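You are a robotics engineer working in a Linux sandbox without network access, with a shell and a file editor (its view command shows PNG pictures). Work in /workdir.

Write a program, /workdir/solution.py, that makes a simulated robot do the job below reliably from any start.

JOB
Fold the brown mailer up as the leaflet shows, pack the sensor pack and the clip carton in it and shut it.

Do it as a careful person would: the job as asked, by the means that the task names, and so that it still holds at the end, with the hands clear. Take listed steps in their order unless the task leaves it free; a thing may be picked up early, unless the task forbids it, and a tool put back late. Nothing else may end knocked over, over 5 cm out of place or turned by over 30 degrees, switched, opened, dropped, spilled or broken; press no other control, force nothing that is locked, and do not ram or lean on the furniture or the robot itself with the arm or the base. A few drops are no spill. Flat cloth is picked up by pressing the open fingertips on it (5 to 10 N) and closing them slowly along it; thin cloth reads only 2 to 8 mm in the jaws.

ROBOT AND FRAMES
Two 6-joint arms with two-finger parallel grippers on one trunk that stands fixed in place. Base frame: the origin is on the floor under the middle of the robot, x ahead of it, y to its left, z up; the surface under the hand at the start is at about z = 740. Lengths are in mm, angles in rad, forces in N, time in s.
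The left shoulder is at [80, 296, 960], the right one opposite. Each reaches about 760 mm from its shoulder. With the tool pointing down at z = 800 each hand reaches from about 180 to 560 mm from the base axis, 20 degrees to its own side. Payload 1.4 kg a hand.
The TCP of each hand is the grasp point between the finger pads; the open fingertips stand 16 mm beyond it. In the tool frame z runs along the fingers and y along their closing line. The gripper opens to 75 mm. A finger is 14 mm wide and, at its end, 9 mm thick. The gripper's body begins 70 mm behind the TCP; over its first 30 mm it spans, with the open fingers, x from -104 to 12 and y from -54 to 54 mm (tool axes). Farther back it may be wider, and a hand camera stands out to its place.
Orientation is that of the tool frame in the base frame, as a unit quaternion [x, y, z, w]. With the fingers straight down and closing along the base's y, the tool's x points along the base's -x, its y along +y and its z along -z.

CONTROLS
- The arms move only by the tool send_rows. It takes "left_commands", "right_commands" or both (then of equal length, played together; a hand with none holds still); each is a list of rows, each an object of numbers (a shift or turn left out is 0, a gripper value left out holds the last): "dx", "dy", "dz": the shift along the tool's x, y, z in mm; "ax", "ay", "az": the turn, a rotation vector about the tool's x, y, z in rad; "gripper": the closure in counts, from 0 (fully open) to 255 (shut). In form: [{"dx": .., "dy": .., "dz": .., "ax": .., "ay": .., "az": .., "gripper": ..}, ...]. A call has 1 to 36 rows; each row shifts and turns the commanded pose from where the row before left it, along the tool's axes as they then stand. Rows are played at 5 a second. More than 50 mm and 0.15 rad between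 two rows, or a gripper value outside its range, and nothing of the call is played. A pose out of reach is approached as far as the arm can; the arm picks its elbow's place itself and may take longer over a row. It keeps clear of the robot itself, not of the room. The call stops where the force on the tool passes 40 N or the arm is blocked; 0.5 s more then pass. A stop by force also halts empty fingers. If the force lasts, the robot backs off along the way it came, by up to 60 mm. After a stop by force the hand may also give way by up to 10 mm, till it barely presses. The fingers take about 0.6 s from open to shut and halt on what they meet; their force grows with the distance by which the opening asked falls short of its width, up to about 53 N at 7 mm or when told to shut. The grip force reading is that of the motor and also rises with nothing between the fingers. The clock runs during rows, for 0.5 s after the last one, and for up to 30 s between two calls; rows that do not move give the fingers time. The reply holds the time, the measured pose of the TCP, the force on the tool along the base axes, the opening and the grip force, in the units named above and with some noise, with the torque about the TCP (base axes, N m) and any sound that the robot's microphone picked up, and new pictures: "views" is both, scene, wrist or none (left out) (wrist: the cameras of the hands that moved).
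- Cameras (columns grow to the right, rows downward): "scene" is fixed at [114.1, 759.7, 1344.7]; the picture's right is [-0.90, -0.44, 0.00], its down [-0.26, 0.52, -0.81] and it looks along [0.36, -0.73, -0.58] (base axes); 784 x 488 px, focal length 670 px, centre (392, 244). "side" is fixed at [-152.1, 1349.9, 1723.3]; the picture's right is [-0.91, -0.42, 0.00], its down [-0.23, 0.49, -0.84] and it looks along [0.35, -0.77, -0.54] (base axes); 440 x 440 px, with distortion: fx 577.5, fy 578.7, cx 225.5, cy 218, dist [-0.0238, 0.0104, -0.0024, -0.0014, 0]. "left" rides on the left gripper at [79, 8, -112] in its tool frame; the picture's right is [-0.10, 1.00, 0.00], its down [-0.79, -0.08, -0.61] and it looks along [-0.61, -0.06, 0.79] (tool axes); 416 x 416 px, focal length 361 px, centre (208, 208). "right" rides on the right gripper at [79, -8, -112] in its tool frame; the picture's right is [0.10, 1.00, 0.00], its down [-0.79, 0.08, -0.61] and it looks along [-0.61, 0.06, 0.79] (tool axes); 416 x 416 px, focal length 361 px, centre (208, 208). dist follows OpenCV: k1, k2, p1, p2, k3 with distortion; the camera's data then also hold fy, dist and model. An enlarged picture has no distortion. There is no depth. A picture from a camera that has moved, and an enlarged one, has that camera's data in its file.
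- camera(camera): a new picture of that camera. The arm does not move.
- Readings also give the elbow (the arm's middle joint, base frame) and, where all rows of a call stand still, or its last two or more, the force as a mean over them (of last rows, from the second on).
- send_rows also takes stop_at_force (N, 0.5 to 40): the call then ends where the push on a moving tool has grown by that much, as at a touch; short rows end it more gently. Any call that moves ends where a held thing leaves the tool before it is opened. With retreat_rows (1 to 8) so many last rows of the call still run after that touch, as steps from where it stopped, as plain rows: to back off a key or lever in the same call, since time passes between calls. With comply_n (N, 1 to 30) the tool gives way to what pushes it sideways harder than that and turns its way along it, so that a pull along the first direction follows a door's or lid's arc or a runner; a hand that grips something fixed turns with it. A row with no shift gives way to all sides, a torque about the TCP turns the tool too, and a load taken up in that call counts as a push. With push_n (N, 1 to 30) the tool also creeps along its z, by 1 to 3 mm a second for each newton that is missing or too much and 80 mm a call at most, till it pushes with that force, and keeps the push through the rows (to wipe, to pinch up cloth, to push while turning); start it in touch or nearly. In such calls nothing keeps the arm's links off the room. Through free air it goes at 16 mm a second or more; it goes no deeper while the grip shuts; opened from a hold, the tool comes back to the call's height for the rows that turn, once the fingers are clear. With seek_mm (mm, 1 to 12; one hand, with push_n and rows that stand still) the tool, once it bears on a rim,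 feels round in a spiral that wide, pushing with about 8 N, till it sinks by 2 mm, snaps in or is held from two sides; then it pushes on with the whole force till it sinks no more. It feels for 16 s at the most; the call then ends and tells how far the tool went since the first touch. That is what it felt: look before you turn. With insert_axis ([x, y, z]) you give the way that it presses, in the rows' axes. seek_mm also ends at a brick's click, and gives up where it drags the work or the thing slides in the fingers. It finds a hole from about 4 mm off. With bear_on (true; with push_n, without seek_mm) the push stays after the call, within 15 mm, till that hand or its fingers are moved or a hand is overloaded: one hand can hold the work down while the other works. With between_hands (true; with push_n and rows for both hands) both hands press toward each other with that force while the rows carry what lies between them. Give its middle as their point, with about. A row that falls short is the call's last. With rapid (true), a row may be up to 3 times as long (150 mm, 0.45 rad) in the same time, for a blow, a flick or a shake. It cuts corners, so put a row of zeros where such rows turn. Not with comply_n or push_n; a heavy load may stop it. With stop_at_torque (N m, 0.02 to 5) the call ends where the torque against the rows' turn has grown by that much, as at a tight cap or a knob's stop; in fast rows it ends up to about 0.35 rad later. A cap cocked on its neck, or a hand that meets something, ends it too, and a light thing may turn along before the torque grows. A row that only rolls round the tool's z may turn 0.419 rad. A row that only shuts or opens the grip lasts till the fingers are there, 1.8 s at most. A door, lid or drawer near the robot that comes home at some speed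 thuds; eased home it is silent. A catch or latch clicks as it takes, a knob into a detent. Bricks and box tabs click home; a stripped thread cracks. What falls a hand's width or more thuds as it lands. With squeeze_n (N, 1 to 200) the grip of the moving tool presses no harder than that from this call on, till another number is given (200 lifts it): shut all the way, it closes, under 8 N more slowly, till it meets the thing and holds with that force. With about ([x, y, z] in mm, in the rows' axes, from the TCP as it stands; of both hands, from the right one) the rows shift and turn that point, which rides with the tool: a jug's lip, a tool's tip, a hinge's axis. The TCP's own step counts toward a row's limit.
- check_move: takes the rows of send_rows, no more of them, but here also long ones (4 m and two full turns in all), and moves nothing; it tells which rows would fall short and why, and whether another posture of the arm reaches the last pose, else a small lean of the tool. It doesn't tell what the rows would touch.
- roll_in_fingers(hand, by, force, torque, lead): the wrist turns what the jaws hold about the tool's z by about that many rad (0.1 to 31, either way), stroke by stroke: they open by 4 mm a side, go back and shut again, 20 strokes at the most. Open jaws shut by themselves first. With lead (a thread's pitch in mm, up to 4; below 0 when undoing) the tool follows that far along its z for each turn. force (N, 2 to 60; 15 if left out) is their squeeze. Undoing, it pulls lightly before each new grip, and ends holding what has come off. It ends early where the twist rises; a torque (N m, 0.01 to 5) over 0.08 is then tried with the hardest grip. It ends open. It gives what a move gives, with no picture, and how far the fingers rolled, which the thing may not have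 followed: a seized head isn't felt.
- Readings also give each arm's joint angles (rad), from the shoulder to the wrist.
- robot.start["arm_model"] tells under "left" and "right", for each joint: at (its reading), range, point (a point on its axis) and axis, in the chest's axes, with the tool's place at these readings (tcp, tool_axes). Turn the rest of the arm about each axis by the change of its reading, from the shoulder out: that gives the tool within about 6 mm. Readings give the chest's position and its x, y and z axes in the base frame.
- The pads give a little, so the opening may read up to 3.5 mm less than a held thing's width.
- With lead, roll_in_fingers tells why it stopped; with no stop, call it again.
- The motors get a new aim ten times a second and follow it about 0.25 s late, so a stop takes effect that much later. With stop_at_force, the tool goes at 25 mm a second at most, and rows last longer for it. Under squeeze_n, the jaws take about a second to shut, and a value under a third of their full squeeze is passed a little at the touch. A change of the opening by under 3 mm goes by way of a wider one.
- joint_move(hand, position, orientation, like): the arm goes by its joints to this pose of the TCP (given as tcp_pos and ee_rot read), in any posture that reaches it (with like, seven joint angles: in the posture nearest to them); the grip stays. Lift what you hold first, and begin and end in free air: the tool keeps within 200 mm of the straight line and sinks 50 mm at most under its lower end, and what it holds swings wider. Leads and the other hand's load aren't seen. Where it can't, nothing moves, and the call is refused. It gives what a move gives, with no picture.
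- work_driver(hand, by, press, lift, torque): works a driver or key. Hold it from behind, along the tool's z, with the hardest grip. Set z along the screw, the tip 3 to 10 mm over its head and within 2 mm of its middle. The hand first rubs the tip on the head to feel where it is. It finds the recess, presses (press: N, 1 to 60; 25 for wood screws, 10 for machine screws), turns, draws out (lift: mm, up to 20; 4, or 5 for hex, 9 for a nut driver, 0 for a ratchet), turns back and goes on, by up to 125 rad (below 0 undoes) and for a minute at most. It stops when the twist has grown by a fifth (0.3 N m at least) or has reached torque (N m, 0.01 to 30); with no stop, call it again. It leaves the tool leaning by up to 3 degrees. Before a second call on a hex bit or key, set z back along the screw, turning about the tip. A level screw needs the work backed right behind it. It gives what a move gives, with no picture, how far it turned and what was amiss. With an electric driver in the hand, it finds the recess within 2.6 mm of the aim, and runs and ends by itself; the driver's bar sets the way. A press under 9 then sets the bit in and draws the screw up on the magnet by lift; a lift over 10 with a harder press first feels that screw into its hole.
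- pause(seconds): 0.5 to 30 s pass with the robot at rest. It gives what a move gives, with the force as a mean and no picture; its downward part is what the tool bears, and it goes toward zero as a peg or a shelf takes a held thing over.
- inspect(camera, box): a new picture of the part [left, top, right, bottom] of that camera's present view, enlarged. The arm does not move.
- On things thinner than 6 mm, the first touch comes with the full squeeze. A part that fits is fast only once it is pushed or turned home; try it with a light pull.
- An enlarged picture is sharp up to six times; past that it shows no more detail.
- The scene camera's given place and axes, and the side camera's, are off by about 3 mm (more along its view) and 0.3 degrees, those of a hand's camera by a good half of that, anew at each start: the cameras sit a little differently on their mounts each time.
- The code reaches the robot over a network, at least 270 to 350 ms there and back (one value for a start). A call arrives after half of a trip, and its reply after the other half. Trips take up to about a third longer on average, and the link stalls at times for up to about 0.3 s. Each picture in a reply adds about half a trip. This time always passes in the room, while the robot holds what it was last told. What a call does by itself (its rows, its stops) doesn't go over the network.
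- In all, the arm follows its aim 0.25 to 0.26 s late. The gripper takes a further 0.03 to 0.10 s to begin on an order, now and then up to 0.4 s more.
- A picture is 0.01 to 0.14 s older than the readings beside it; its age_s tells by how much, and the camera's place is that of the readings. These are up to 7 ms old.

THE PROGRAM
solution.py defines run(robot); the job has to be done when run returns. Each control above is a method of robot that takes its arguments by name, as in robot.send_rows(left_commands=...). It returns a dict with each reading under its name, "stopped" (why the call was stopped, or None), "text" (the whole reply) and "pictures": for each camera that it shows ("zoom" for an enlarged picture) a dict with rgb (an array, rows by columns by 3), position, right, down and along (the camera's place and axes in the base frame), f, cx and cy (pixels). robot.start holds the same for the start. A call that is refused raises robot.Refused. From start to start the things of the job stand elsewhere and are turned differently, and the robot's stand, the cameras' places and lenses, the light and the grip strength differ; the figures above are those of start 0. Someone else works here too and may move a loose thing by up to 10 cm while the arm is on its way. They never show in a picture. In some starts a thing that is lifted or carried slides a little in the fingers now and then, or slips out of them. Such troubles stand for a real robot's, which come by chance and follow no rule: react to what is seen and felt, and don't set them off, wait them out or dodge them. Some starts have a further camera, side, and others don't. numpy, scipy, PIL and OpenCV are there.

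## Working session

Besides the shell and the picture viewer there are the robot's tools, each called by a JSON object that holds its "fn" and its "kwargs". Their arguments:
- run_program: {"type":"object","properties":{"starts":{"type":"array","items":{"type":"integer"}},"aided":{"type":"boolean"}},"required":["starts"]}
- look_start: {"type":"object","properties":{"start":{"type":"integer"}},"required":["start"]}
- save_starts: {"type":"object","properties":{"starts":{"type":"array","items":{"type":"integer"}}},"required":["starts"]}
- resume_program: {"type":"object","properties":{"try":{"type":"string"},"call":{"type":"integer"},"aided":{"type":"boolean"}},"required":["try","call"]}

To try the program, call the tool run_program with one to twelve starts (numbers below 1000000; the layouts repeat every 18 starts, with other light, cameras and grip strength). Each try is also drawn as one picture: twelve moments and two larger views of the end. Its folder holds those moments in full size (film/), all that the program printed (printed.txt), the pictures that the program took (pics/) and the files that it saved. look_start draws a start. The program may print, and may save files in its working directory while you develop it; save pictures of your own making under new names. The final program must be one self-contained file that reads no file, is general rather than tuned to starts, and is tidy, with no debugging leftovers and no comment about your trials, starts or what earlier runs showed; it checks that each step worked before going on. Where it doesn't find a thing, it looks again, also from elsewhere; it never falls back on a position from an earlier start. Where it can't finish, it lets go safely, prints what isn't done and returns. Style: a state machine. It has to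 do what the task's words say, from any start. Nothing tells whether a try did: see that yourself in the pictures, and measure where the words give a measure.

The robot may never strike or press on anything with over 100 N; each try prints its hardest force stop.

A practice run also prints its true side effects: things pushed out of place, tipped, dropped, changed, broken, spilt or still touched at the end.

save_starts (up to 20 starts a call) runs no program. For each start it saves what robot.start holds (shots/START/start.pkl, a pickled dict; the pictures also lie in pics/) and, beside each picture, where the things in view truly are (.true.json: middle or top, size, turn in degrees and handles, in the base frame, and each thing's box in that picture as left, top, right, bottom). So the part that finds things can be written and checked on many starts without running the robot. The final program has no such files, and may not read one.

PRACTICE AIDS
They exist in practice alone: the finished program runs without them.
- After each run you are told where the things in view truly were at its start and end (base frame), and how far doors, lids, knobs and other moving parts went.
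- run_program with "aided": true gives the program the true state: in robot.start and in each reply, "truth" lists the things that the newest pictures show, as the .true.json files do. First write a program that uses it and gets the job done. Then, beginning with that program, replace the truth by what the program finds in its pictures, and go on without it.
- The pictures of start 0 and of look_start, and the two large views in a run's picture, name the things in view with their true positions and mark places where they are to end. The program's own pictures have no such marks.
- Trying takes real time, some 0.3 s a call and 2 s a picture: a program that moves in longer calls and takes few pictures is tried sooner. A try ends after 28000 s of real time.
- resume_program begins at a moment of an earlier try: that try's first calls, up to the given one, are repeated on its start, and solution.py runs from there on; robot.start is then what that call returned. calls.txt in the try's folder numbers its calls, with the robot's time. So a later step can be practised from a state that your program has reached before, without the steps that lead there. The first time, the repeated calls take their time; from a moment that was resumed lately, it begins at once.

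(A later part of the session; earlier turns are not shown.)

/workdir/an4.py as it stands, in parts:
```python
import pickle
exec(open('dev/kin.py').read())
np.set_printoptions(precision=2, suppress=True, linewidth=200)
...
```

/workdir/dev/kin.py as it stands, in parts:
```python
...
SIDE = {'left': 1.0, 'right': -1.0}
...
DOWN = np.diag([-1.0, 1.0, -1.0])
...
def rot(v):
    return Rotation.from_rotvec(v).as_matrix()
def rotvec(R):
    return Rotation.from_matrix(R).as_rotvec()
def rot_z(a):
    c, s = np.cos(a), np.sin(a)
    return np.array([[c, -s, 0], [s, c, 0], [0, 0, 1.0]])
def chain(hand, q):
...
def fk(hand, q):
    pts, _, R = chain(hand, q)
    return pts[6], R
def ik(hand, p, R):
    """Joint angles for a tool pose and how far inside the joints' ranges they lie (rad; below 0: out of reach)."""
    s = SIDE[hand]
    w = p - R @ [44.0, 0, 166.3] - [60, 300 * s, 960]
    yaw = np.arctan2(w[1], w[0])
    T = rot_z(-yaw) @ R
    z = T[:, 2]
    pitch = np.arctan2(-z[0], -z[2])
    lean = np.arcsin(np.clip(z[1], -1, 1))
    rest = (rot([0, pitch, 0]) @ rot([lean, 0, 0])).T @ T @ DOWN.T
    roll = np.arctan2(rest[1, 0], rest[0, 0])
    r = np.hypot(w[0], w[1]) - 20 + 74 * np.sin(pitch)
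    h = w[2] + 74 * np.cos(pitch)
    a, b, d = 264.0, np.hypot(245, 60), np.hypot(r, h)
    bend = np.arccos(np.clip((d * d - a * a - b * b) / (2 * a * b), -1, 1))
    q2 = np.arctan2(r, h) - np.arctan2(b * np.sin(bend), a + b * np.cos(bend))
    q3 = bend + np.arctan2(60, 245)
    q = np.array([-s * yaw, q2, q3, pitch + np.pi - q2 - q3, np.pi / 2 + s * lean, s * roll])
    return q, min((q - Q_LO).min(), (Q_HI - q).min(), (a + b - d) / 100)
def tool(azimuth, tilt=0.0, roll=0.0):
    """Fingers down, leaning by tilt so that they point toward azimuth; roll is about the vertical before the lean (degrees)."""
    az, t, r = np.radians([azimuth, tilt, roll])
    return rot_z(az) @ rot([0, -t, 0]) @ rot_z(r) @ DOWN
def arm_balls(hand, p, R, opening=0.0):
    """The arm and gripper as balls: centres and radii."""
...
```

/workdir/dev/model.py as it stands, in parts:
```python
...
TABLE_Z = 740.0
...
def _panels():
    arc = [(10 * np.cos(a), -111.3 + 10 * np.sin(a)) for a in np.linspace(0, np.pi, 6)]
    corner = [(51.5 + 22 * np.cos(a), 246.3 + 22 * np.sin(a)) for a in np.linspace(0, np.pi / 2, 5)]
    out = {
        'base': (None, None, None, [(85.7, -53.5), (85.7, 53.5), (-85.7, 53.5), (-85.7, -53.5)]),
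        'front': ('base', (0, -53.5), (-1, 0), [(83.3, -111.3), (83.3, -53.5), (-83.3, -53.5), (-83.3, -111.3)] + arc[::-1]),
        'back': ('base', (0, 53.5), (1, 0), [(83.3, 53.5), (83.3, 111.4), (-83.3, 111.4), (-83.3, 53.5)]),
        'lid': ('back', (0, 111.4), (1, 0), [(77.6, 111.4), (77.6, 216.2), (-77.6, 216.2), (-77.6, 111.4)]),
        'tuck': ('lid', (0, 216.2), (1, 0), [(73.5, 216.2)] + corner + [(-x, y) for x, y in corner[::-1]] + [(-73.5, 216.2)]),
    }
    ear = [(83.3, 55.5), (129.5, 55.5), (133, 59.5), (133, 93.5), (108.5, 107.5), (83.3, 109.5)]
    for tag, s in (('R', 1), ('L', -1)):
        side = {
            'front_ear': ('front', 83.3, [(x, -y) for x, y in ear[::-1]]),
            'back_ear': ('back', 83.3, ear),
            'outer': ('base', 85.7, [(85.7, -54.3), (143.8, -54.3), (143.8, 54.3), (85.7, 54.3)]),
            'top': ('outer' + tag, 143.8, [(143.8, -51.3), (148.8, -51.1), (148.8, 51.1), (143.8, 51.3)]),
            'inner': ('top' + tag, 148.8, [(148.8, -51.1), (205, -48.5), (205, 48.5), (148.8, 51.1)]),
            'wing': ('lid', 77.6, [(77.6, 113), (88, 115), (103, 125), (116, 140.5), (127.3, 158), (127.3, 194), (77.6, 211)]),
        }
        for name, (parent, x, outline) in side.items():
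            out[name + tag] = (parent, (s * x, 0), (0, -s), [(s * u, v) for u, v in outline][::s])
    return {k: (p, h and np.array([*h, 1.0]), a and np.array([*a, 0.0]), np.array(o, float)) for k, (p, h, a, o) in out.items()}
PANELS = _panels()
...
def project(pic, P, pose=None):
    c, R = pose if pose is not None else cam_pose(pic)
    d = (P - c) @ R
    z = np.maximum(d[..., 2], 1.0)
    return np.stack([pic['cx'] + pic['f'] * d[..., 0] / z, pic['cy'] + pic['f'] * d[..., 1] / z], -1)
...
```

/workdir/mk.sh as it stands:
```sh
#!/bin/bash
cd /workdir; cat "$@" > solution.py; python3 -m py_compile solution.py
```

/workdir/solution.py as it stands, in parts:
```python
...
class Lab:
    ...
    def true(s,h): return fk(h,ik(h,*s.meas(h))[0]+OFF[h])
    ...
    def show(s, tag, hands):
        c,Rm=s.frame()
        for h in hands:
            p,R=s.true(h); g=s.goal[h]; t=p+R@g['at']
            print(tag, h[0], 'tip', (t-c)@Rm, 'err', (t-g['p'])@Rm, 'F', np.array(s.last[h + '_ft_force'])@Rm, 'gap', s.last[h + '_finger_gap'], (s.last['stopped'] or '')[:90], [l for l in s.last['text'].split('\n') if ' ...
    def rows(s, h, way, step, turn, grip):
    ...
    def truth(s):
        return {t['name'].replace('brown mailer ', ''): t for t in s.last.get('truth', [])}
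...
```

{"fn": "run_program", "kwargs": {"starts": [5], "aided": false}}

```text
start 5: the program ran to its end; ended at 359 s after 622 calls; force stops 0; side effects: none; picture: runs/018_start5/film.png
truly, at the start (base frame, mm): brown mailer middle [372.0, -50.0, 741.0], turned -70.0 degrees; sensor pack middle [329.0, 347.0, 748.0], turned -22.0 degrees; brown mailer inside top [375.0, -49.0, 742.0], turned -70.0 degrees; clip carton middle [328.0, -361.0, 748.0], turned -117.0 degrees; brown mailer left inner wall middle [310.0, 116.0, 741.0], turned to 0.0 degrees (shut 90.0, open 0.0); brown mailer left wall top middle [321.0, 87.0, 741.0], turned to 0.0 degrees (shut 90.0, open 0.0); brown mailer right front ear middle [333.0, -178.0, 741.0], turned to -0.0 degrees (shut 90.0, open 0.0); brown mailer left outer wall middle [332.0, 58.0, 741.0], turned to -0.0 degrees (shut 90.0, open 0.0); brown mailer right outer wall middle [411.0, -158.0, 741.0], turned to -0.0 degrees (shut 90.0, open 0.0); brown mailer right wall top middle [422.0, -187.0, 741.0], turned to 0.0 degrees (shut 90.0, open 0.0); brown mailer right inner wall middle [433.0, -216.0, 741.0], turned to 0.0 degrees (shut 90.0, open 0.0); brown mailer left back ear middle [410.0, 78.0, 741.0], turned to 0.0 degrees (shut 90.0, open 0.0); brown mailer left front ear middle [259.0, 22.0, 741.0], turned to -0.0 degrees (shut 90.0, open 0.0); brown mailer front wall middle [294.0, -79.0, 741.0], turned to 0.0 degrees (shut 90.0, open 0.0); brown mailer right back ear middle [484.0, -122.0, 741.0], turned to 0.0 degrees (shut 90.0, open 0.0); brown mailer left lid wing middle [492.0, 100.0, 741.0], turned to 0.0 degrees (shut 90.0, open 0.0)
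truly, at the end (base frame, mm): brown mailer middle [372.0, -50.0, 741.0], turned -70.0 degrees; sensor pack middle [329.0, 347.0, 748.0], turned -22.0 degrees; brown mailer inside top [375.0, -49.0, 742.0], turned -70.0 degrees; clip carton middle [328.0, -361.0, 748.0], turned -117.0 degrees; brown mailer left outer wall middle [332.0, 58.0, 741.0], turned to -0.0 degrees (shut 90.0, open 0.0); brown mailer left wall top middle [321.0, 87.0, 741.0], turned to 0.0 degrees (shut 90.0, open 0.0); brown mailer left front ear middle [259.0, 22.0, 741.0], turned to -0.0 degrees (shut 90.0, open 0.0); brown mailer left back ear middle [410.0, 78.0, 741.0], turned to 0.0 degrees (shut 90.0, open 0.0); brown mailer front wall middle [294.0, -79.0, 741.0], turned to 0.0 degrees (shut 90.0, open 0.0); brown mailer back wall middle [449.0, -22.0, 741.0], turned to -0.0 degrees (shut 90.0, open 0.0); brown mailer left inner wall middle [310.0, 116.0, 741.0], turned to 0.0 degrees (shut 90.0, open 0.0); brown mailer left lid wing middle [492.0, 100.0, 741.0], turned to 0.0 degrees (shut 90.0, open 0.0); brown mailer right outer wall middle [411.0, -158.0, 741.0], turned to -0.0 degrees (shut 90.0, open 0.0); brown mailer lid middle [525.0, 7.0, 741.0], turned to -0.0 degrees (shut 90.0, open 0.0); brown mailer right front ear middle [333.0, -178.0, 741.0], turned to -0.0 degrees (shut 90.0, open 0.0); brown mailer right back ear middle [484.0, -122.0, 741.0], turned to 0.0 degrees (shut 90.0, open 0.0)
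truly, parts that move: brown mailer left inner wall turns from 90 (shut) to 0 (open) degrees: 0 at the start, 0 to 0 on the way, 0 at the end; brown mailer left wall top turns from 90 (shut) to 0 (open) degrees: 0 at the start, 0 to 0 on the way, 0 at the end; brown mailer right front ear turns from 90 (shut) to 0 (open) degrees: -0 at the start, -0 to -0 on the way, -0 at the end; brown mailer left outer wall turns from 90 (shut) to 0 (open) degrees: -0 at the start, -0 to -0 on the way, -0 at the end; brown mailer right outer wall turns from 90 (shut) to 0 (open) degrees: -0 at the start, -0 to -0 on the way, -0 at the end; brown mailer right wall top turns from 90 (shut) to 0 (open) degrees: 0 at the start, 0 to 0 on the way, 0 at the end; brown mailer right inner wall turns from 90 (shut) to 0 (open) degrees: 0 at the start, 0 to 0 on the way, 0 at the end; brown mailer left back ear turns from 90 (shut) to 0 (open) degrees: 0 at the start, 0 to 0 on the way, 0 at the end
```

```bash
cd /workdir && cat > an5.py <<'E'
import pickle,re,collections,numpy as np
exec(open('dev/kin.py').read())
np.set_printoptions(precision=1,suppress=True,linewidth=200)
D=pickle.load(open('runs/018_start5/guard.pkl','rb'))
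print(collections.Counter(re.sub(r'[-\d.]+,? ?','',x[3])[:90] for x in D).most_common(5))
names=['f1','f2','w1','w2','b1','b2','b3','cyl','knob','brk','cam','j5','j45','fore']
G=[];S=[]
for ps,mr,cm,t in D:
    m=re.search(r'\(row (\d+): ([^;]*);',t)
    if not m or 'other' not in m[2]: continue
    i=int(m[1])-1
    if i<2: continue
    (A,a),(B,b)=arm_balls('left',*ps[i]),arm_balls('right',*mr)
    d=np.linalg.norm(A[:,None]-B,axis=2)-a[:,None]-b; u,v=np.unravel_index(d.argmin(),d.shape)
    G.append((d.min(),tuple(sorted((names[u//7],names[v//7])))))
    S.append((ps[i-1],ps[i],mr))
g=np.array([x[0] for x in G]); print(len(g),np.percentile(g,[0,5,25,50,75,95,100]))
by=collections.defaultdict(list)
for d,k in G: by[k].append(d)
for k,v in sorted(by.items(),key=lambda kv:-len(kv[1]))[:24]: print(k,len(v),np.percentile(v,[0,50,100]))
pickle.dump(S,open('v/guard_s.pkl','wb'))
E
python3 an5.py
```

```text
[('every row is in reach', 300), ('left hand would fall short: row (row : the arm would meet the other arm; short by mm and r', 298), ("left hand would fall short: row (row : the arm would meet the robot's body; short by mm an", 2)]
298 [-27.5 -21.2 -12.4  -2.3   4.2  16.2  22.3]
('j5', 'j5') 52 [-2.8  2.2 17.3]
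('b3', 'b3') 34 [-27.5 -16.1   6.1]
('b3', 'j5') 31 [-8.2  4.2 15.7]
('b2', 'b3') 23 [-23.8  -7.9  10.1]
('j45', 'j5') 21 [-0.2 16.9 22.3]
('b3', 'w1') 18 [-21.   -7.5  12.3]
('b1', 'b3') 18 [-26.5  -4.2  16.1]
('b3', 'w2') 12 [-19.8 -13.5   8.4]
('b1', 'w2') 11 [-21.2  -7.   18. ]
('b1', 'b2') 9 [-21.2  -8.4  10.6]
('b2', 'w1') 6 [-19.   -9.6  -3.2]
('brk', 'cam') 6 [-12.9  -3.2   2.3]
('b1', 'w1') 6 [-20.4 -13.   -7.4]
('cam', 'j5') 4 [-8.6 -4.8 -3.1]
('w1', 'w2') 4 [-19.4 -11.   -7.1]
('b3', 'cam') 4 [-13.4  -1.6  21.6]
('b2', 'w2') 4 [-18.9 -13.3  12. ]
('b3', 'knob') 4 [-25.  -22.2 -15. ]
('b1', 'knob') 3 [-11.7  -4.4   2.4]
('b1', 'b1') 3 [-15.2  -0.7   5.6]
('b2', 'b2') 3 [-4.7 -0.4  0. ]
('b3', 'f1') 2 [-4.4 -0.9  2.5]
('cam', 'cyl') 2 [-11.4 -10.1  -8.8]
('j5', 'knob') 2 [6.2 7.2 8.3]
```

```bash
cd /workdir
cat ortho.py; ls v | head -40
```

```text
import pickle,numpy as np,cv2,json
def proj(p,P):
    d=P-np.array(p['position']); z=d@np.array(p['along'])
    return np.stack([p['cx']+p['f']*(d@np.array(p['right']))/z,p['cy']+p['f']*(d@np.array(p['down']))/z],-1)
tiles=[]
for s in range(18):
    st=pickle.load(open(f'shots/{s}/start.pkl','rb')); p=st['pictures']['scene']
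    X,Y=np.meshgrid(np.arange(900,100,-3.),np.arange(650,-650,-3.),indexing='ij')
    uv=proj(p,np.stack([X,Y,X*0+740],-1)).astype(np.float32)
    im=cv2.remap(p['rgb'],uv[...,0],uv[...,1],cv2.INTER_LINEAR)
    for x in range(200,900,100): cv2.line(im,(0,int((900-x)/3)),(im.shape[1],int((900-x)/3)),(255,255,0) if x==400 else (120,120,120),1)
    cv2.line(im,(216,0),(216,300),(255,255,0),1)
    cv2.putText(im,str(s),(5,20),0,.7,(255,0,0),2); tiles.append(im)
tiles+= [tiles[0]*0]*2
W=np.vstack([np.hstack(tiles[i*4:i*4+4]) for i in range(5)])
cv2.imwrite('v/a.png',W[...,::-1])
a.png
cal.pkl
guard_s.pkl
scenes0.png
scenes1.png
scenes2.png
```

```bash
cd /workdir && python3 ortho.py
```

```text
(no output)
```

View /workdir/v/a.png

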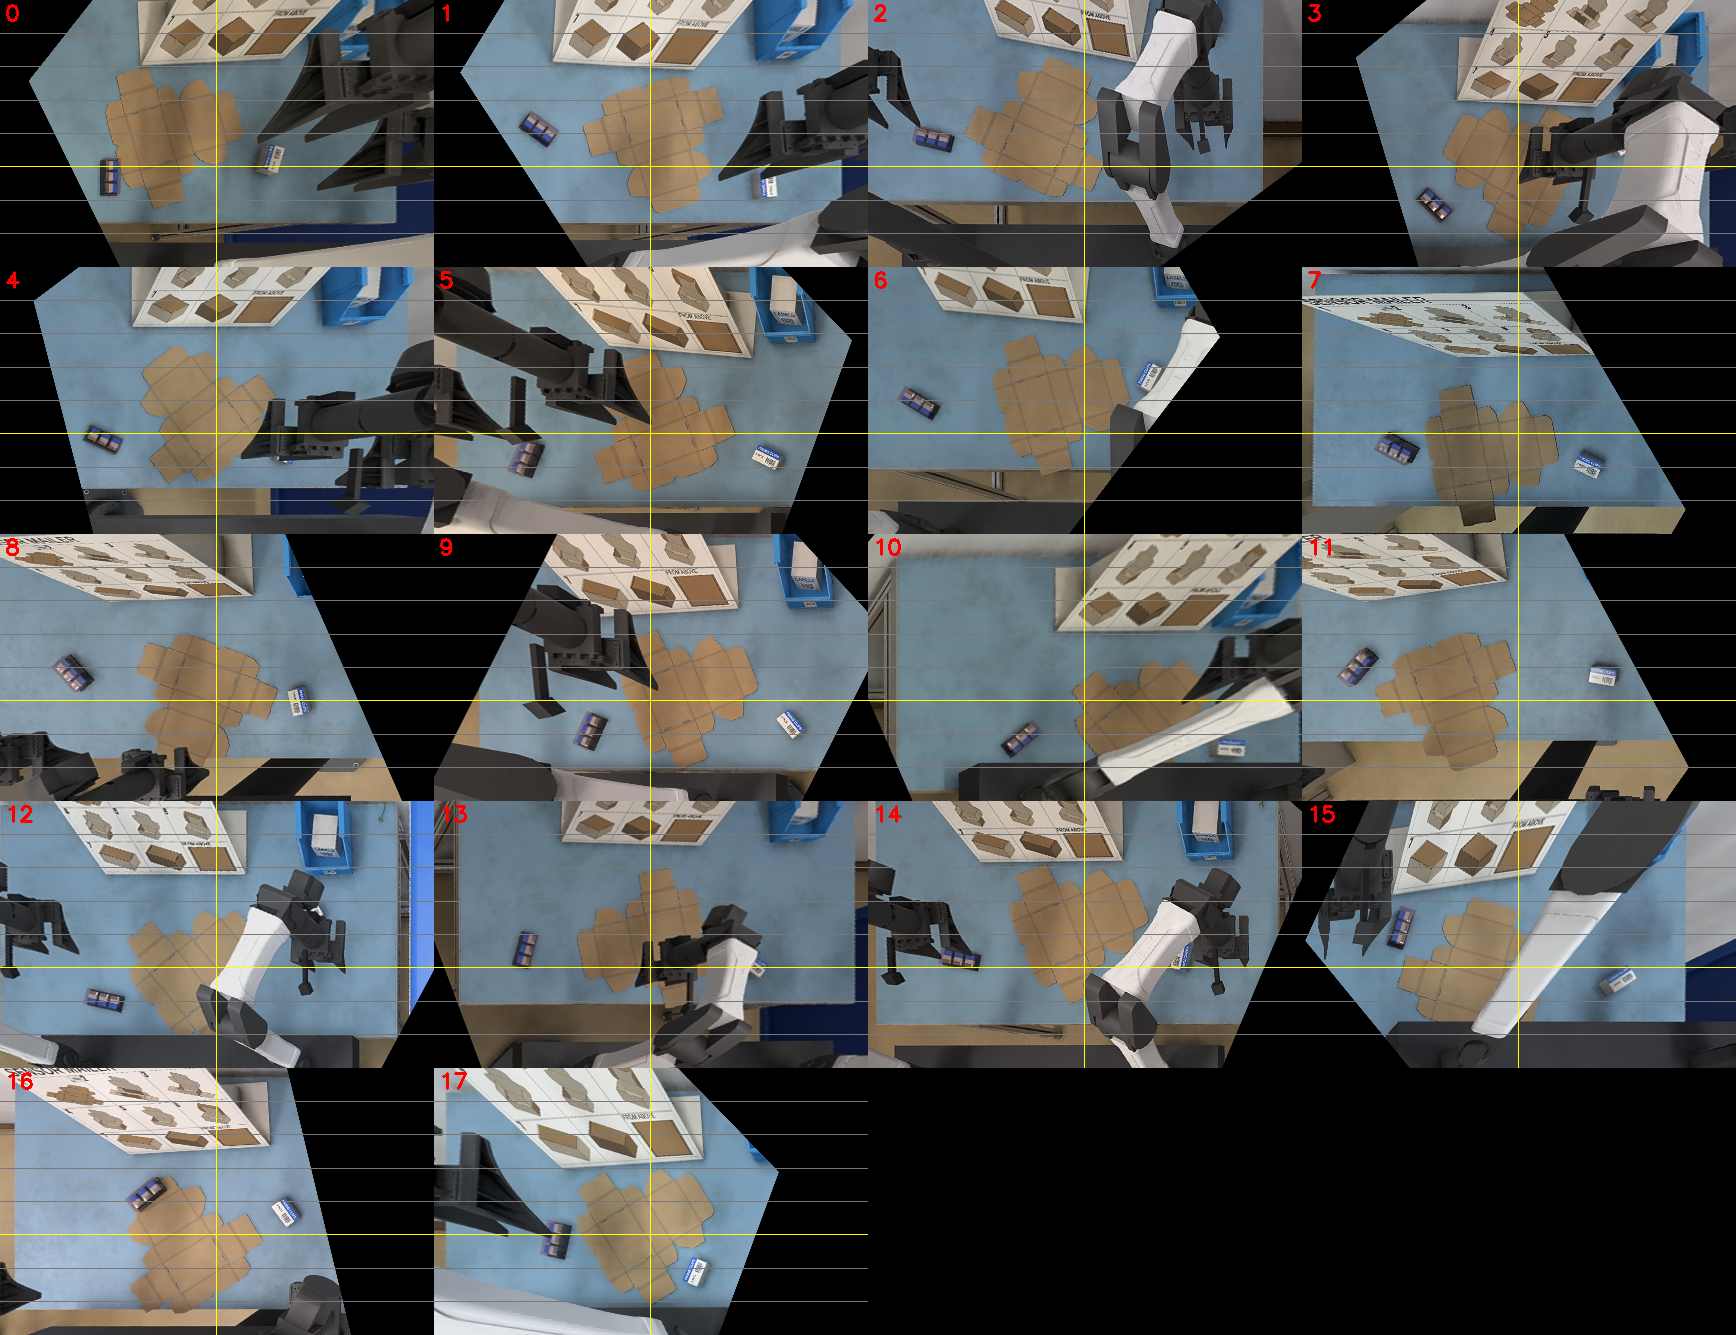

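```bash
cd /workdir
cat > dev/arms.py <<'E'
from dataclasses import dataclass, replace
STIFFNESS = np.array([80, 80, 80, 10, 10, 10.0])
FRICTION_LAG = np.radians([0.15, 0.45, 0.4, 0.25, 0.14, 0.16])
TIP = (0.0, 0.0, 16.0)
UP = np.array([0, 0, 1.0])
OTHER = {'left': 'right', 'right': 'left'}
ROW_KEYS = ('dx', 'dy', 'dz', 'ax', 'ay', 'az')


class Snag(Exception):
    """A step did not go as planned."""


@dataclass
class Way:
    """The tool's point `at` lies at `p` and pushes with `push`."""
    p: np.ndarray
    R: np.ndarray
    push: np.ndarray = (0.0, 0.0, 0.0)
    at: np.ndarray = TIP

    def tcp(self):
        return self.p - self.R @ self.at

    def shifted(self, by, push=(0.0, 0.0, 0.0)):
        return replace(self, p=self.p + by, push=push)

    def toward(self, other, u):
        start = self.tcp() + self.R @ other.at
        R = self.R @ rot(u * rotvec(self.R.T @ other.R))
        return Way(start + u * (other.p - start), R, (1 - u) * np.array(self.push) + u * np.array(other.push), other.at)


def rest_way(hand):
    return Way(np.array([300, 340 * SIDE[hand], 930.0]), DOWN)


class Hands:
    """Moves the tools in true coordinates, allowing for joint offsets, softness and friction."""

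    def __init__(self, robot):
        self.robot, self.reply = robot, robot.start
        self.offset = {h: np.zeros(6) for h in SIDE}
        self.command, self.goal, self.lag = {}, {}, {}
        for hand in SIDE:
            self.resync(hand)

    def reading(self, hand):
        return np.array(self.reply[hand + '_tcp_pos'], float), Rotation.from_quat(self.reply[hand + '_ee_rot']).as_matrix()

    def joints(self, hand):
        return ik(hand, *self.reading(hand))[0]

    def pose(self, hand):
        return fk(hand, self.joints(hand) + self.offset[hand])

    def point(self, hand, at=TIP):
        p, R = self.pose(hand)
        return p + R @ at

    def gap(self, hand):
        return self.reply[hand + '_finger_gap']

    def resync(self, hand):
        self.command[hand] = self.reading(hand)
        self.goal[hand] = Way(self.point(hand), self.pose(hand)[1])
        self.lag[hand] = np.zeros(6)

    def _aim(self, hand, way, slow):
        before = self.goal[hand]
        q = ik(hand, way.tcp(), way.R)[0]
        self.lag[hand] = np.clip(self.lag[hand] + 2 * (q - ik(hand, before.tcp(), before.R)[0]), -FRICTION_LAG, FRICTION_LAG)
        self.goal[hand] = way
        pts, axes, _ = chain(hand, q)
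        torque = np.cross(axes, way.p - pts[:6]) @ way.push / 1000
        return fk(hand, q - self.offset[hand] + slow * self.lag[hand] + torque / STIFFNESS)

    def _play(self, paths, slow, settle=0, **options):
        rows = {h: [] for h in paths}
        for ways in zip(*paths.values()):
            steps = {}
            for hand, way in zip(paths, ways):
                (p0, R0), (p1, R1) = self.command[hand], self._aim(hand, way, slow)
                steps[hand] = R0.T @ (p1 - p0), rotvec(R0.T @ R1)
                self.command[hand] = p1, R1
            n = max(int(max(np.linalg.norm(d) / 49, np.linalg.norm(a) / 0.149)) + 1 for d, a in steps.values())
            for hand, (d, a) in steps.items():
                rows[hand] += [dict(zip(ROW_KEYS, np.r_[rot(a * i / n).T @ d / n, a / n].tolist())) for i in range(n)]
        self._send({h: r + [{'dx': 0.0}] * settle for h, r in rows.items()}, **options)

    def _send(self, rows, **options):
        for i in range(0, max(map(len, rows.values())), 36):
            self.reply = self.robot.send_rows(**{h + '_commands': r[i:i + 36] for h, r in rows.items()}, **options)
            if self.reply['stopped'] or 'out of reach' in self.reply['text']:
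                for hand in rows:
                    self.resync(hand)
                raise Snag('the arm was stopped: %s' % (self.reply['stopped'] or 'a pose was out of reach'))

    def move(self, step=6.0, settle=0, **ways):
        """Straight lines through the given ways, `step` mm a row; two hands go in time with each other."""
        ways = {h: w if isinstance(w, list) else [w] for h, w in ways.items()}
        paths, last = {h: [] for h in ways}, {h: self.goal[h] for h in ways}
        for i in range(max(map(len, ways.values()))):
            nxt = {h: w[min(i, len(w) - 1)] for h, w in ways.items()}
            need = [[np.linalg.norm(w.p - last[h].toward(w, 0).p) / step, np.linalg.norm(rotvec(last[h].R.T @ w.R)) / min(0.12, step / 80),
                     np.linalg.norm(np.subtract(w.push, last[h].push)) / 2.5] for h, w in nxt.items()]
            n = max(1, int(np.ceil(np.max(need) - 0.01)))
            for hand, way in nxt.items():
                paths[hand] += [last[hand].toward(way, (k + 1) / n) for k in range(n)]
            last = nxt
        self._play(paths, step <= 15, settle)

    def swing(self, settle=0, **ways):
        """A quick move through free air, straight in the joints."""
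        ends = {h: (ik(h, self.goal[h].tcp(), self.goal[h].R)[0], ik(h, w.tcp(), w.R)[0]) for h, w in ways.items()}
        n = int(max(np.abs((b - a) / [0.08, 0.08, 0.08, 0.12, 0.12, 0.13]).max() for a, b in ends.values())) + 1
        paths = {h: [Way(*fk(h, a + (b - a) * (k + 1) / n), at=(0, 0, 0)) for k in range(n - 1)] + [ways[h]] for h, (a, b) in ends.items()}
        self._play(paths, False, settle)

    def grip(self, squeeze=200, **openings):
        rows = {h: [{'gripper': float(np.clip(255 * (1 - w / 75), 0, 255))}] for h, w in openings.items()}
        self._send(rows, squeeze_n=squeeze)
E
cat > dev/aid.py <<'E'
import pickle
np.set_printoptions(precision=1, suppress=True, linewidth=200)
OFFS={5:([-1.18,.53,.75,1.54,-.21,.54],[-.87,.98,-.03,3.84,2.23,1.81]),4:([-.71,.14,.9,.49,-.6,-1.73],[.62,.51,-.12,-2.46,.11,-3.24]),17:([-1.41,.39,1.38,2.97,-.3,-1.4],[-.78,.59,.19,1.55,.12,2.26])}
NAMES={'front wall':'front','back wall':'back','lid':'lid','tuck flap':'tuck'}
for t,n in (('L','left'),('R','right')):
    NAMES.update({n+' '+a:b+t for a,b in [('front ear','front_ear'),('back ear','back_ear'),('outer wall','outer'),('wall top','top'),('inner wall','inner'),('lid wing','wing')]})
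class Tap:
    """Logs every call and keeps the newest truth."""
    def __init__(s,robot): s.r=robot; s.start=robot.start; s.n=0; s.things={}; s.log=[]; s.note(robot.start,'start')
    def note(s,rep,name):
        for t in rep.get('truth') or []: s.things[t['name'].replace('brown mailer ','')]=t
        s.log.append({k:v for k,v in rep.items() if k!='pictures'}|{'call':name})
        for l in rep.get('text','').split('\n'):
            if any(w in l for w in ('click','thud','sound','crack','out of reach')): print('  >>',l[:200])
    def __getattr__(s,name):
        if name=='Refused': return s.r.Refused
        def call(**k):
            rep=getattr(s.r,name)(**k); s.n+=1; s.note(rep,name); return rep
        return call
class TruthEyes:
    def __init__(s,tap,hands): s.tap=tap; s.hands=hands; s.box=Mailer()
    def see(s,*a,**k):
        m=s.tap.things['brown mailer']; b=s.box; b.centre=np.array([*m['centre'][:2],TABLE_Z]); b.yaw=float(m['yaw'])
        for n,t in s.tap.things.items():
            if n in NAMES: b.angle[NAMES[n]]=t['now']
        return b
def say(tag,hand=None,at=None):
    b=J.eyes.see(); m=T.things['brown mailer']; t=''
    if hand:
        g=J.hands.goal[hand]; p=J.hands.point(hand,g.at)
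        t='%s err%s F%s g%.0f'%(b.local(p),(p-g.p)@b.axes(),np.array(J.hands.reply[hand+'_ft_force'])@b.axes(),J.hands.gap(hand))
    print('#%d'%T.n,tag,t,'| %.0f,%.0f,%.0f%s'%(*b.centre[:2],b.yaw,' z%s t%s'%(m['centre'][2],m['tilt']) if m['tilt'] or m['centre'][2]>741 else ''),' '.join('%s=%.0f'%(k.replace('front','f').replace('back','b').replace('_ear','e').replace('outer','o').replace('inner','i').replace('top','t').replace('wing','w'),v) for k,v in b.angle.items() if abs(v)>1.5))
def zoom(P=(0,0,30),size=220,cam='scene'):
    global SC
    if cam not in SC: SC[cam]=(T.start.get('pictures') or {}).get(cam) or T.camera(camera=cam)['pictures'][cam]
    pic=SC[cam]; P=J.eyes.see().at(*P); h,w=pic['rgb'].shape[:2]
    u,v=project(pic,P); k=pic['f']/np.linalg.norm(P-pic['position'])*size/2
    T.inspect(camera=cam,box=[int(max(0,u-k*1.5)),int(max(0,v-k)),int(min(w,u+k*1.5)),int(min(h,v+k))])
SC={}
def run(robot):
    global J,T
    T=Tap(robot); H=Hands(T)
    for h,o in zip(SIDE,OFFS[START]): H.offset[h]=np.radians(o); H.resync(h)
    J=Job(H,TruthEyes(T,H)); J.eyes.see()
    try: exp()
    except Snag as e: say('SNAG %s'%e)
    finally:
        if not getattr(robot,'dry',0): pickle.dump(T.log,open('log.pkl','wb'))
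E
cat >> dev/model.py <<'E'


def heading(v):
    return np.degrees(np.arctan2(v[1], v[0]))


def wrap(degrees):
    return (degrees + 180) % 360 - 180


class Mailer:
    """Where the mailer lies and how far each panel is folded (degrees)."""

    def __init__(self, centre=(0, 0), yaw=0.0):
        self.centre, self.yaw = np.array([centre[0], centre[1], TABLE_Z]), yaw
        self.angle = {name: 0.0 for name in PANELS}

    def axes(self):
        return rot_z(np.radians(self.yaw))

    def at(self, x, y, z=0.0):
        return self.centre + self.axes() @ [x, y, z]

    def way(self, x, y, z=0.0):
        return self.axes() @ [x, y, z]

    def local(self, p):
        return (p - self.centre) @ self.axes()

    def frames(self):
        """For each panel, the turn and shift that take its flat outline to its place in the room."""
        out = {'base': (self.axes(), self.centre)}
        for name, (parent, hinge, axis, _) in PANELS.items():
            if parent:
                R, t = out[parent]
                turn = rot(axis * np.radians(self.angle[name]))
                out[name] = R @ turn, t + R @ (hinge - turn @ hinge)
        return out

    def on(self, name, x, y, z=1.0):
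        R, t = self.frames()[name]
        return t + R @ [x, y, z]
E
cat > dry.py <<'E'
"""dry.py START | dry.py RUNDIR CALL : plays solution.py on a mock that keeps the truth frozen; reports reach and arm gap."""
import sys,pickle,json,glob,io,contextlib,os
import numpy as np
from scipy.spatial.transform import Rotation
np.set_printoptions(precision=0,suppress=True)
G={'__name__':'dataclasses'}; exec(open('solution.py').read(),G)
s=int(sys.argv[1].split('start')[-1]); st=pickle.load(open(f'shots/{s%18}/start.pkl','rb')); th={}
for f in glob.glob(f'shots/{s%18}/pics/*.true.json'):
    for t in json.load(open(f))['things']: th[t['name']]=t
if len(sys.argv)>2:
    for e in pickle.load(open(sys.argv[1]+'/log.pkl','rb'))[:int(sys.argv[2])+1]:
        for t in e.get('truth') or []: th[t['name']]=t
        if 'left_tcp_pos' in e: st.update(e)
st['truth']=list(th.values()); st['text']=''; st['stopped']=None
class M:
    start=st; cur=dict(st); dry=1; n=0
    def send_rows(s,**k):
        s.cur=dict(s.cur); tr={}; s.n+=1
        for h in ('left','right'):
            p=np.array(s.cur[h+'_tcp_pos']); R=Rotation.from_quat(s.cur[h+'_ee_rot']).as_matrix(); worst=(9,); tr[h]=[(p,R)]
            for r in k.get(h+'_commands',[]):
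                p=p+R@[r.get(a,0) for a in('dx','dy','dz')]; R=R@G['rot']([r.get(a,0) for a in('ax','ay','az')])
                tr[h].append((p,R)); q,m=G['ik'](h,p,R)
                if m<worst[0]: worst=(round(m,2),p,np.degrees(q))
                C,r=G['arm_balls'](h,p,R); b=(np.hypot(np.maximum(C[:,0]-160,0),np.maximum(C[:,2]-860,0))-r).min()
                if b<10: worst=(-1,'body',round(b),p)
            if worst[0]<.03: print('!!path',s.n,h,*worst)
            s.cur[h+'_tcp_pos']=p; s.cur[h+'_ee_rot']=Rotation.from_matrix(R).as_quat()
        g=min(G['arm_gap'](tr['left'][min(i,len(tr['left'])-1)],tr['right'][min(i,len(tr['right'])-1)]) for i in range(max(map(len,tr.values()))))
        if g<25: print('!!gap',s.n,round(g),s.cur['left_tcp_pos'],s.cur['right_tcp_pos'])
        return s.cur
    def inspect(s,camera,box=None): s.n+=1; return {'pictures':{**st['pictures'],'zoom':st['pictures']['scene']},'truth':st['truth']}
    def camera(s,camera): return s.inspect(camera)
    def pause(s,**k): s.n+=1; return s.cur
b=io.StringIO()
with contextlib.redirect_stdout(b): G['run'](M())
print('\n'.join(l for l in b.getvalue().split('\n') if '!!' in l or 'SNAG' in l)[:2000] or 'dry ok')
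E
cat > dev/skills.py <<'E'


def leading_corner(R, direction):
    """The corner of the shut fingertips that leads when they move in this direction."""
    return (0.0, 9.0 * np.sign(R[:, 1] @ direction), 16.0)


def pusher(hand, p, direction, tilt):
    """Shut fingers with their flat side toward `direction`, pointing that way by `tilt`."""
    options = [tool(heading(direction), tilt, roll) for roll in (90, -90)]
    return max(options, key=lambda R: ik(hand, p - R @ TIP, R)[1])


class Job:
    def __init__(self, hands, eyes):
        self.hands, self.eyes = hands, eyes

    def press(self, force, **ways):
        """Sets the fingertips down from above and keeps them pressed."""
        self.hands.swing(**{h: w.shifted(70 * UP) for h, w in ways.items()})
        self.hands.move(20, **{h: w.shifted(18 * UP) for h, w in ways.items()})
        self.hands.move(5, settle=1, **{h: [w, replace(w, push=-force * UP)] for h, w in ways.items()})

    def rise(self, *hands, by=70):
        self.hands.move(6, **{h: [self.hands.goal[h].shifted(0), self.hands.goal[h].shifted(10 * UP)] for h in hands})
        self.hands.move(25, **{h: self.hands.goal[h].shifted((by - 10) * UP) for h in hands})

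    def slide(self, centre, yaw):
        """One stroke: both hands press on the flat blank and take it toward this pose."""
        box = self.eyes.see()
        turn = np.clip(wrap(yaw - box.yaw), -50, 50)
        start, end = box.at(0, 40), Mailer(centre, yaw).at(0, 40)
        paths = {}
        for hand, s in SIDE.items():
            R = tool(-60 * s, 28, 40 * s)
            paths[hand] = [Way(start + u * (end - start) + rot_z(np.radians(turn * (u - 0.5))) @ [0, 72 * s, 6], R, -4 * UP) for u in np.linspace(0, 1, 7)]
        self.press(4, **{h: p[0].shifted(0) for h, p in paths.items()})
        self.hands.move(6, settle=1, **paths)
        self.rise(*SIDE)
E
cat > dev/x1.py <<'E'
START=5
def exp():
    J.hands.grip(left=0,right=0)
    for i in range(3):
        J.slide((375,60),0 if 0 else -180); say('slide','left')
    J.hands.swing(**{h:rest_way(h) for h in SIDE}); say('rest')
E
cat > b.sh <<'E'
#!/bin/bash
cd /workdir; ./mk.sh dev/kin.py dev/model.py dev/arms.py dev/skills.py dev/aid.py dev/$1.py && shift && python3 dry.py "$@"
E
chmod +x b.sh; ./b.sh x1 5
```

```text
dry ok
```

{"fn": "run_program", "kwargs": {"starts": [5], "aided": true}}

```text
start 5: the program ran to its end; ended at 46 s after 20 calls; force stops 0; side effects: none; picture: runs/019_start5/film.png
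truly, at the start (base frame, mm): brown mailer middle [372.0, -50.0, 741.0], turned -70.0 degrees; sensor pack middle [329.0, 347.0, 748.0], turned -22.0 degrees; brown mailer inside top [375.0, -49.0, 742.0], turned -70.0 degrees; clip carton middle [328.0, -361.0, 748.0], turned -117.0 degrees; brown mailer left inner wall middle [310.0, 116.0, 741.0], turned to 0.0 degrees (shut 90.0, open 0.0); brown mailer left wall top middle [321.0, 87.0, 741.0], turned to 0.0 degrees (shut 90.0, open 0.0); brown mailer right front ear middle [333.0, -178.0, 741.0], turned to -0.0 degrees (shut 90.0, open 0.0); brown mailer left outer wall middle [332.0, 58.0, 741.0], turned to -0.0 degrees (shut 90.0, open 0.0); brown mailer right outer wall middle [411.0, -158.0, 741.0], turned to -0.0 degrees (shut 90.0, open 0.0); brown mailer right wall top middle [422.0, -187.0, 741.0], turned to 0.0 degrees (shut 90.0, open 0.0); brown mailer right inner wall middle [433.0, -216.0, 741.0], turned to 0.0 degrees (shut 90.0, open 0.0); brown mailer left back ear middle [410.0, 78.0, 741.0], turned to 0.0 degrees (shut 90.0, open 0.0); brown mailer left front ear middle [259.0, 22.0, 741.0], turned to -0.0 degrees (shut 90.0, open 0.0); brown mailer front wall middle [294.0, -79.0, 741.0], turned to 0.0 degrees (shut 90.0, open 0.0); brown mailer right back ear middle [484.0, -122.0, 741.0], turned to 0.0 degrees (shut 90.0, open 0.0); brown mailer left lid wing middle [492.0, 100.0, 741.0], turned to 0.0 degrees (shut 90.0, open 0.0)
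truly, at the end (base frame, mm): brown mailer middle [349.0, 6.0, 741.0], turned -95.0 degrees; sensor pack middle [329.0, 347.0, 748.0], turned -22.0 degrees; brown mailer inside top [353.0, 6.0, 742.0], turned -95.0 degrees; clip carton middle [328.0, -361.0, 748.0], turned -117.0 degrees; brown mailer right inner wall middle [333.0, -170.0, 741.0], turned to -0.0 degrees (shut 90.0, open 0.0); brown mailer left inner wall middle [365.0, 183.0, 741.0], turned to 0.0 degrees (shut 90.0, open 0.0); brown mailer right wall top middle [336.0, -139.0, 741.0], turned to 0.0 degrees (shut 90.0, open 0.0); brown mailer left wall top middle [362.0, 152.0, 741.0], turned to 0.0 degrees (shut 90.0, open 0.0); brown mailer left front ear middle [278.0, 120.0, 741.0], turned to 0.0 degrees (shut 90.0, open 0.0); brown mailer left outer wall middle [359.0, 121.0, 741.0], turned to 0.0 degrees (shut 90.0, open 0.0); brown mailer right outer wall middle [338.0, -108.0, 741.0], turned to 0.0 degrees (shut 90.0, open 0.0); brown mailer right front ear middle [259.0, -93.0, 741.0], turned to 0.0 degrees (shut 90.0, open 0.0); brown mailer right back ear middle [420.0, -107.0, 741.0], turned to 0.1 degrees (shut 90.0, open 0.0); brown mailer left back ear middle [439.0, 105.0, 741.0], turned to 0.2 degrees (shut 90.0, open 0.0); brown mailer right lid wing middle [504.0, -107.0, 741.0], turned to 0.0 degrees (shut 90.0, open 0.0); brown mailer left lid wing middle [522.0, 90.0, 741.0], turned to 0.2 degrees (shut 90.0, open 0.0)
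truly, parts that move: brown mailer left inner wall turns from 90 (shut) to 0 (open) degrees: 0 at the start, 0 to 0 on the way, 0 at the end; brown mailer left wall top turns from 90 (shut) to 0 (open) degrees: 0 at the start, 0 to 0 on the way, 0 at the end; brown mailer right front ear turns from 90 (shut) to 0 (open) degrees: -0 at the start, -0 to -0 on the way, 0 at the end; brown mailer left outer wall turns from 90 (shut) to 0 (open) degrees: -0 at the start, -0 to -0 on the way, 0 at the end; brown mailer right outer wall turns from 90 (shut) to 0 (open) degrees: -0 at the start, -0 to -0 on the way, 0 at the end; brown mailer right wall top turns from 90 (shut) to 0 (open) degrees: 0 at the start, 0 to 0 on the way, 0 at the end; brown mailer right inner wall turns from 90 (shut) to 0 (open) degrees: 0 at the start, 0 to 0 on the way, -0 at the end; brown mailer left back ear turns from 90 (shut) to 0 (open) degrees: 0 at the start, 0 to 0.2 on the way, 0.2 at the end
#7 slide [-102.4   68.8   72.7] err[-1.5 -2.2 -3.3] F[ 1.   1.2 -1.5] g0 | 359,-29,-77 
#13 slide [-89.2  54.9  73.5] err[-0.8 -2.3 -2.5] F[ 0.3 -0.1 -1.4] g0 | 353,-6,-87 
#19 slide [-86.3  49.2  72.4] err[-2.4 -0.1 -3.6] F[0.8 2.2 0.2] g0 | 349,6,-95 
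#20 rest  | 349,6,-95
```

```bash
cd /workdir && cat > lg.py <<'E'
import pickle,sys,numpy as np
np.set_printoptions(precision=1,suppress=True,linewidth=200)
L=pickle.load(open(sys.argv[1]+'/log.pkl','rb'))
for i in range(int(sys.argv[2]),int(sys.argv[3])+1):
    e=L[i]
    if 'left_tcp_pos' not in e: continue
    m=[t for t in e.get('truth',[]) if t['name']=='brown mailer']
    print(i,e['time_s'],*[np.array(e[h+k]) for h in('left','right') for k in('_tcp_pos','_ft_force')],m and (m[0]['centre'],m[0]['yaw']))
E
python3 lg.py runs/019_start5 3 13
```

```text
Traceback (most recent call last):
  File "/workdir/lg.py", line 3, in <module>
    L=pickle.load(open(sys.argv[1]+'/log.pkl','rb'))
                  ~~~~^^^^^^^^^^^^^^^^^^^^^^^^^^^^^
FileNotFoundError: [Errno 2] No such file or directory: 'runs/019_start5/log.pkl'
```

```bash
cd /workdir && sed -i "s/if not getattr(robot,'dry',0):/if type(robot).__name__!='M':/" dev/aid.py && cat > dev/x1.py <<'E'
START=5
def exp():
    H=J.hands; H.grip(left=0,right=0)
    H.swing(right=rest_way('right'))
    for tilt,roll,f,d in [(28,40,4,(0,1)),(28,40,10,(0,1)),(0,40,4,(0,1)),(0,40,4,(0,-1)),(28,40,4,(0,-1)),(28,40,4,(-1,0)),(28,40,4,(1,0)),(8,90,2,(0,1)),(8,90,10,(0,1))]:
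        b=J.eyes.see(); c0=b.centre.copy()
        w=Way(b.at(0,30,2+9*np.sin(np.radians(tilt))),tool(-60,tilt,roll)); J.press(f,left=w)
        H.move(4,left=w.shifted(np.r_[d,0]*40,-f*UP)); F=np.array(H.reply['left_ft_force']); e=H.point('left')-H.goal['left'].p
        print(tilt,roll,f,d,'moved',J.eyes.see().centre-c0,'err',e,'F',F)
        J.rise('left')
E
./b.sh x1 5
```

```text
!!path 24 left 0.0 [398.2 -70.6 747.7] [45.8 86.5 14.3 77.7 90.8 24.1]
!!path 25 left 0.0 [388.9 -82.1 753.6] [47.3 85.7 14.6 77.7 90.6 25.6]
!!path 26 left 0.0 [388.6 -81.3 792.1] [47.2 81.4 14.5 81.3 90.2 25.4]
!!path 27 left 0.0 [389.2 -79.2 830.2] [46.8 75.6 17.4 82.7 89.7 25.2]
```

{"fn": "run_program", "kwargs": {"starts": [5], "aided": true}}

```text
start 5: the program ran to its end; ended at 110 s after 56 calls; force stops 0; side effects: none; picture: runs/020_start5/film.png
truly, at the start (base frame, mm): brown mailer middle [372.0, -50.0, 741.0], turned -70.0 degrees; sensor pack middle [329.0, 347.0, 748.0], turned -22.0 degrees; brown mailer inside top [375.0, -49.0, 742.0], turned -70.0 degrees; clip carton middle [328.0, -361.0, 748.0], turned -117.0 degrees; brown mailer left inner wall middle [310.0, 116.0, 741.0], turned to 0.0 degrees (shut 90.0, open 0.0); brown mailer left wall top middle [321.0, 87.0, 741.0], turned to 0.0 degrees (shut 90.0, open 0.0); brown mailer right front ear middle [333.0, -178.0, 741.0], turned to -0.0 degrees (shut 90.0, open 0.0); brown mailer left outer wall middle [332.0, 58.0, 741.0], turned to -0.0 degrees (shut 90.0, open 0.0); brown mailer right outer wall middle [411.0, -158.0, 741.0], turned to -0.0 degrees (shut 90.0, open 0.0); brown mailer right wall top middle [422.0, -187.0, 741.0], turned to 0.0 degrees (shut 90.0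, open 0.0); brown mailer right inner wall middle [433.0, -216.0, 741.0], turned to 0.0 degrees (shut 90.0, open 0.0); brown mailer left back ear middle [410.0, 78.0, 741.0], turned to 0.0 degrees (shut 90.0, open 0.0); brown mailer left front ear middle [259.0, 22.0, 741.0], turned to -0.0 degrees (shut 90.0, open 0.0); brown mailer front wall middle [294.0, -79.0, 741.0], turned to 0.0 degrees (shut 90.0, open 0.0); brown mailer right back ear middle [484.0, -122.0, 741.0], turned to 0.0 degrees (shut 90.0, open 0.0); brown mailer left lid wing middle [492.0, 100.0, 741.0], turned to 0.0 degrees (shut 90.0, open 0.0)
truly, at the end (base frame, mm): brown mailer middle [370.0, -9.0, 741.0], turned -71.0 degrees; sensor pack middle [329.0, 347.0, 748.0], turned -22.0 degrees; brown mailer inside top [374.0, -8.0, 742.0], turned -71.0 degrees; clip carton middle [328.0, -361.0, 748.0], turned -117.0 degrees; brown mailer back wall middle [448.0, 18.0, 741.0], turned to -0.0 degrees (shut 90.0, open 0.0); brown mailer left back ear middle [412.0, 118.0, 741.0], turned to 0.4 degrees (shut 90.0, open 0.0); brown mailer left outer wall middle [333.0, 100.0, 741.0], turned to 0.1 degrees (shut 90.0, open 0.0); brown mailer front wall middle [292.0, -35.0, 741.0], turned to 0.1 degrees (shut 90.0, open 0.0); brown mailer lid middle [525.0, 44.0, 741.0], turned to 0.0 degrees (shut 90.0, open 0.0); brown mailer left wall top middle [323.0, 130.0, 741.0], turned to 0.0 degrees (shut 90.0, open 0.0); brown mailer right back ear middle [481.0, -84.0, 741.0], turned to 0.2 degrees (shut 90.0, open 0.0); brown mailer right outer wall middle [407.0, -118.0, 741.0], turned to 0.0 degrees (shut 90.0, open 0.0); brown mailer left lid wing middle [494.0, 138.0, 741.0], turned to 0.0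 degrees (shut 90.0, open 0.0); brown mailer left front ear middle [259.0, 66.0, 741.0], turned to 0.0 degrees (shut 90.0, open 0.0); brown mailer left inner wall middle [313.0, 159.0, 741.0], turned to 0.0 degrees (shut 90.0, open 0.0); brown mailer right wall top middle [417.0, -147.0, 741.0], turned to 0.0 degrees (shut 90.0, open 0.0)
truly, parts that move: brown mailer left inner wall turns from 90 (shut) to 0 (open) degrees: 0 at the start, 0 to 0 on the way, 0 at the end; brown mailer left wall top turns from 90 (shut) to 0 (open) degrees: 0 at the start, 0 to 0 on the way, 0 at the end; brown mailer right front ear turns from 90 (shut) to 0 (open) degrees: -0 at the start, -0 to -0 on the way, 0 at the end; brown mailer left outer wall turns from 90 (shut) to 0 (open) degrees: -0 at the start, -0 to 0.2 on the way, 0.1 at the end; brown mailer right outer wall turns from 90 (shut) to 0 (open) degrees: -0 at the start, -0 to 0.1 on the way, 0 at the end; brown mailer right wall top turns from 90 (shut) to 0 (open) degrees: 0 at the start, 0 to 0 on the way, 0 at the end; brown mailer right inner wall turns from 90 (shut) to 0 (open) degrees: 0 at the start, 0 to 0 on the way, 0 at the end; brown mailer left back ear turns from 90 (shut) to 0 (open) degrees: 0 at the start, 0 to 0.4 on the way, 0.4 at the end
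28 40 4 (0, 1) moved [-1. 11.  0.] err [-3.5 -2.  -3.2] F [ 0.3 -1.6  0.4]
28 40 10 (0, 1) moved [ 0. 14.  0.] err [-6.1 -6.3 -5.2] F [-0.8 -3.   4.5]
0 40 4 (0, 1) moved [1. 8. 0.] err [  2.4 -11.7  -2.6] F [ 3.8 -4.2  2.9]
0 40 4 (0, -1) moved [ 0. -9.  0.] err [-1.3 20.7 -2.8] F [-2.1  4.   2.7]
28 40 4 (0, -1) moved [0. 0. 0.] err [-5.  38.5 -5.8] F [-1.6  7.1  8.8]
28 40 4 (-1, 0) moved [-8.  1.  0.] err [ 7.9  5.4 -2.7] F [ 2.  -0.2  0.6]
28 40 4 (1, 0) moved [0. 0. 0.] err [-39.8   5.7  -6.7] F [-7.6  2.6  7.6]
8 90 2 (0, 1) moved [0. 6. 0.] err [-2.7 -1.1 -3.4] F [ 2.1 -0.9  0. ]
8 90 10 (0, 1) moved [ 2. 10.  0.] err [ -1.6 -12.2  -5.1] F [-0.2 -3.1  4.6]
```

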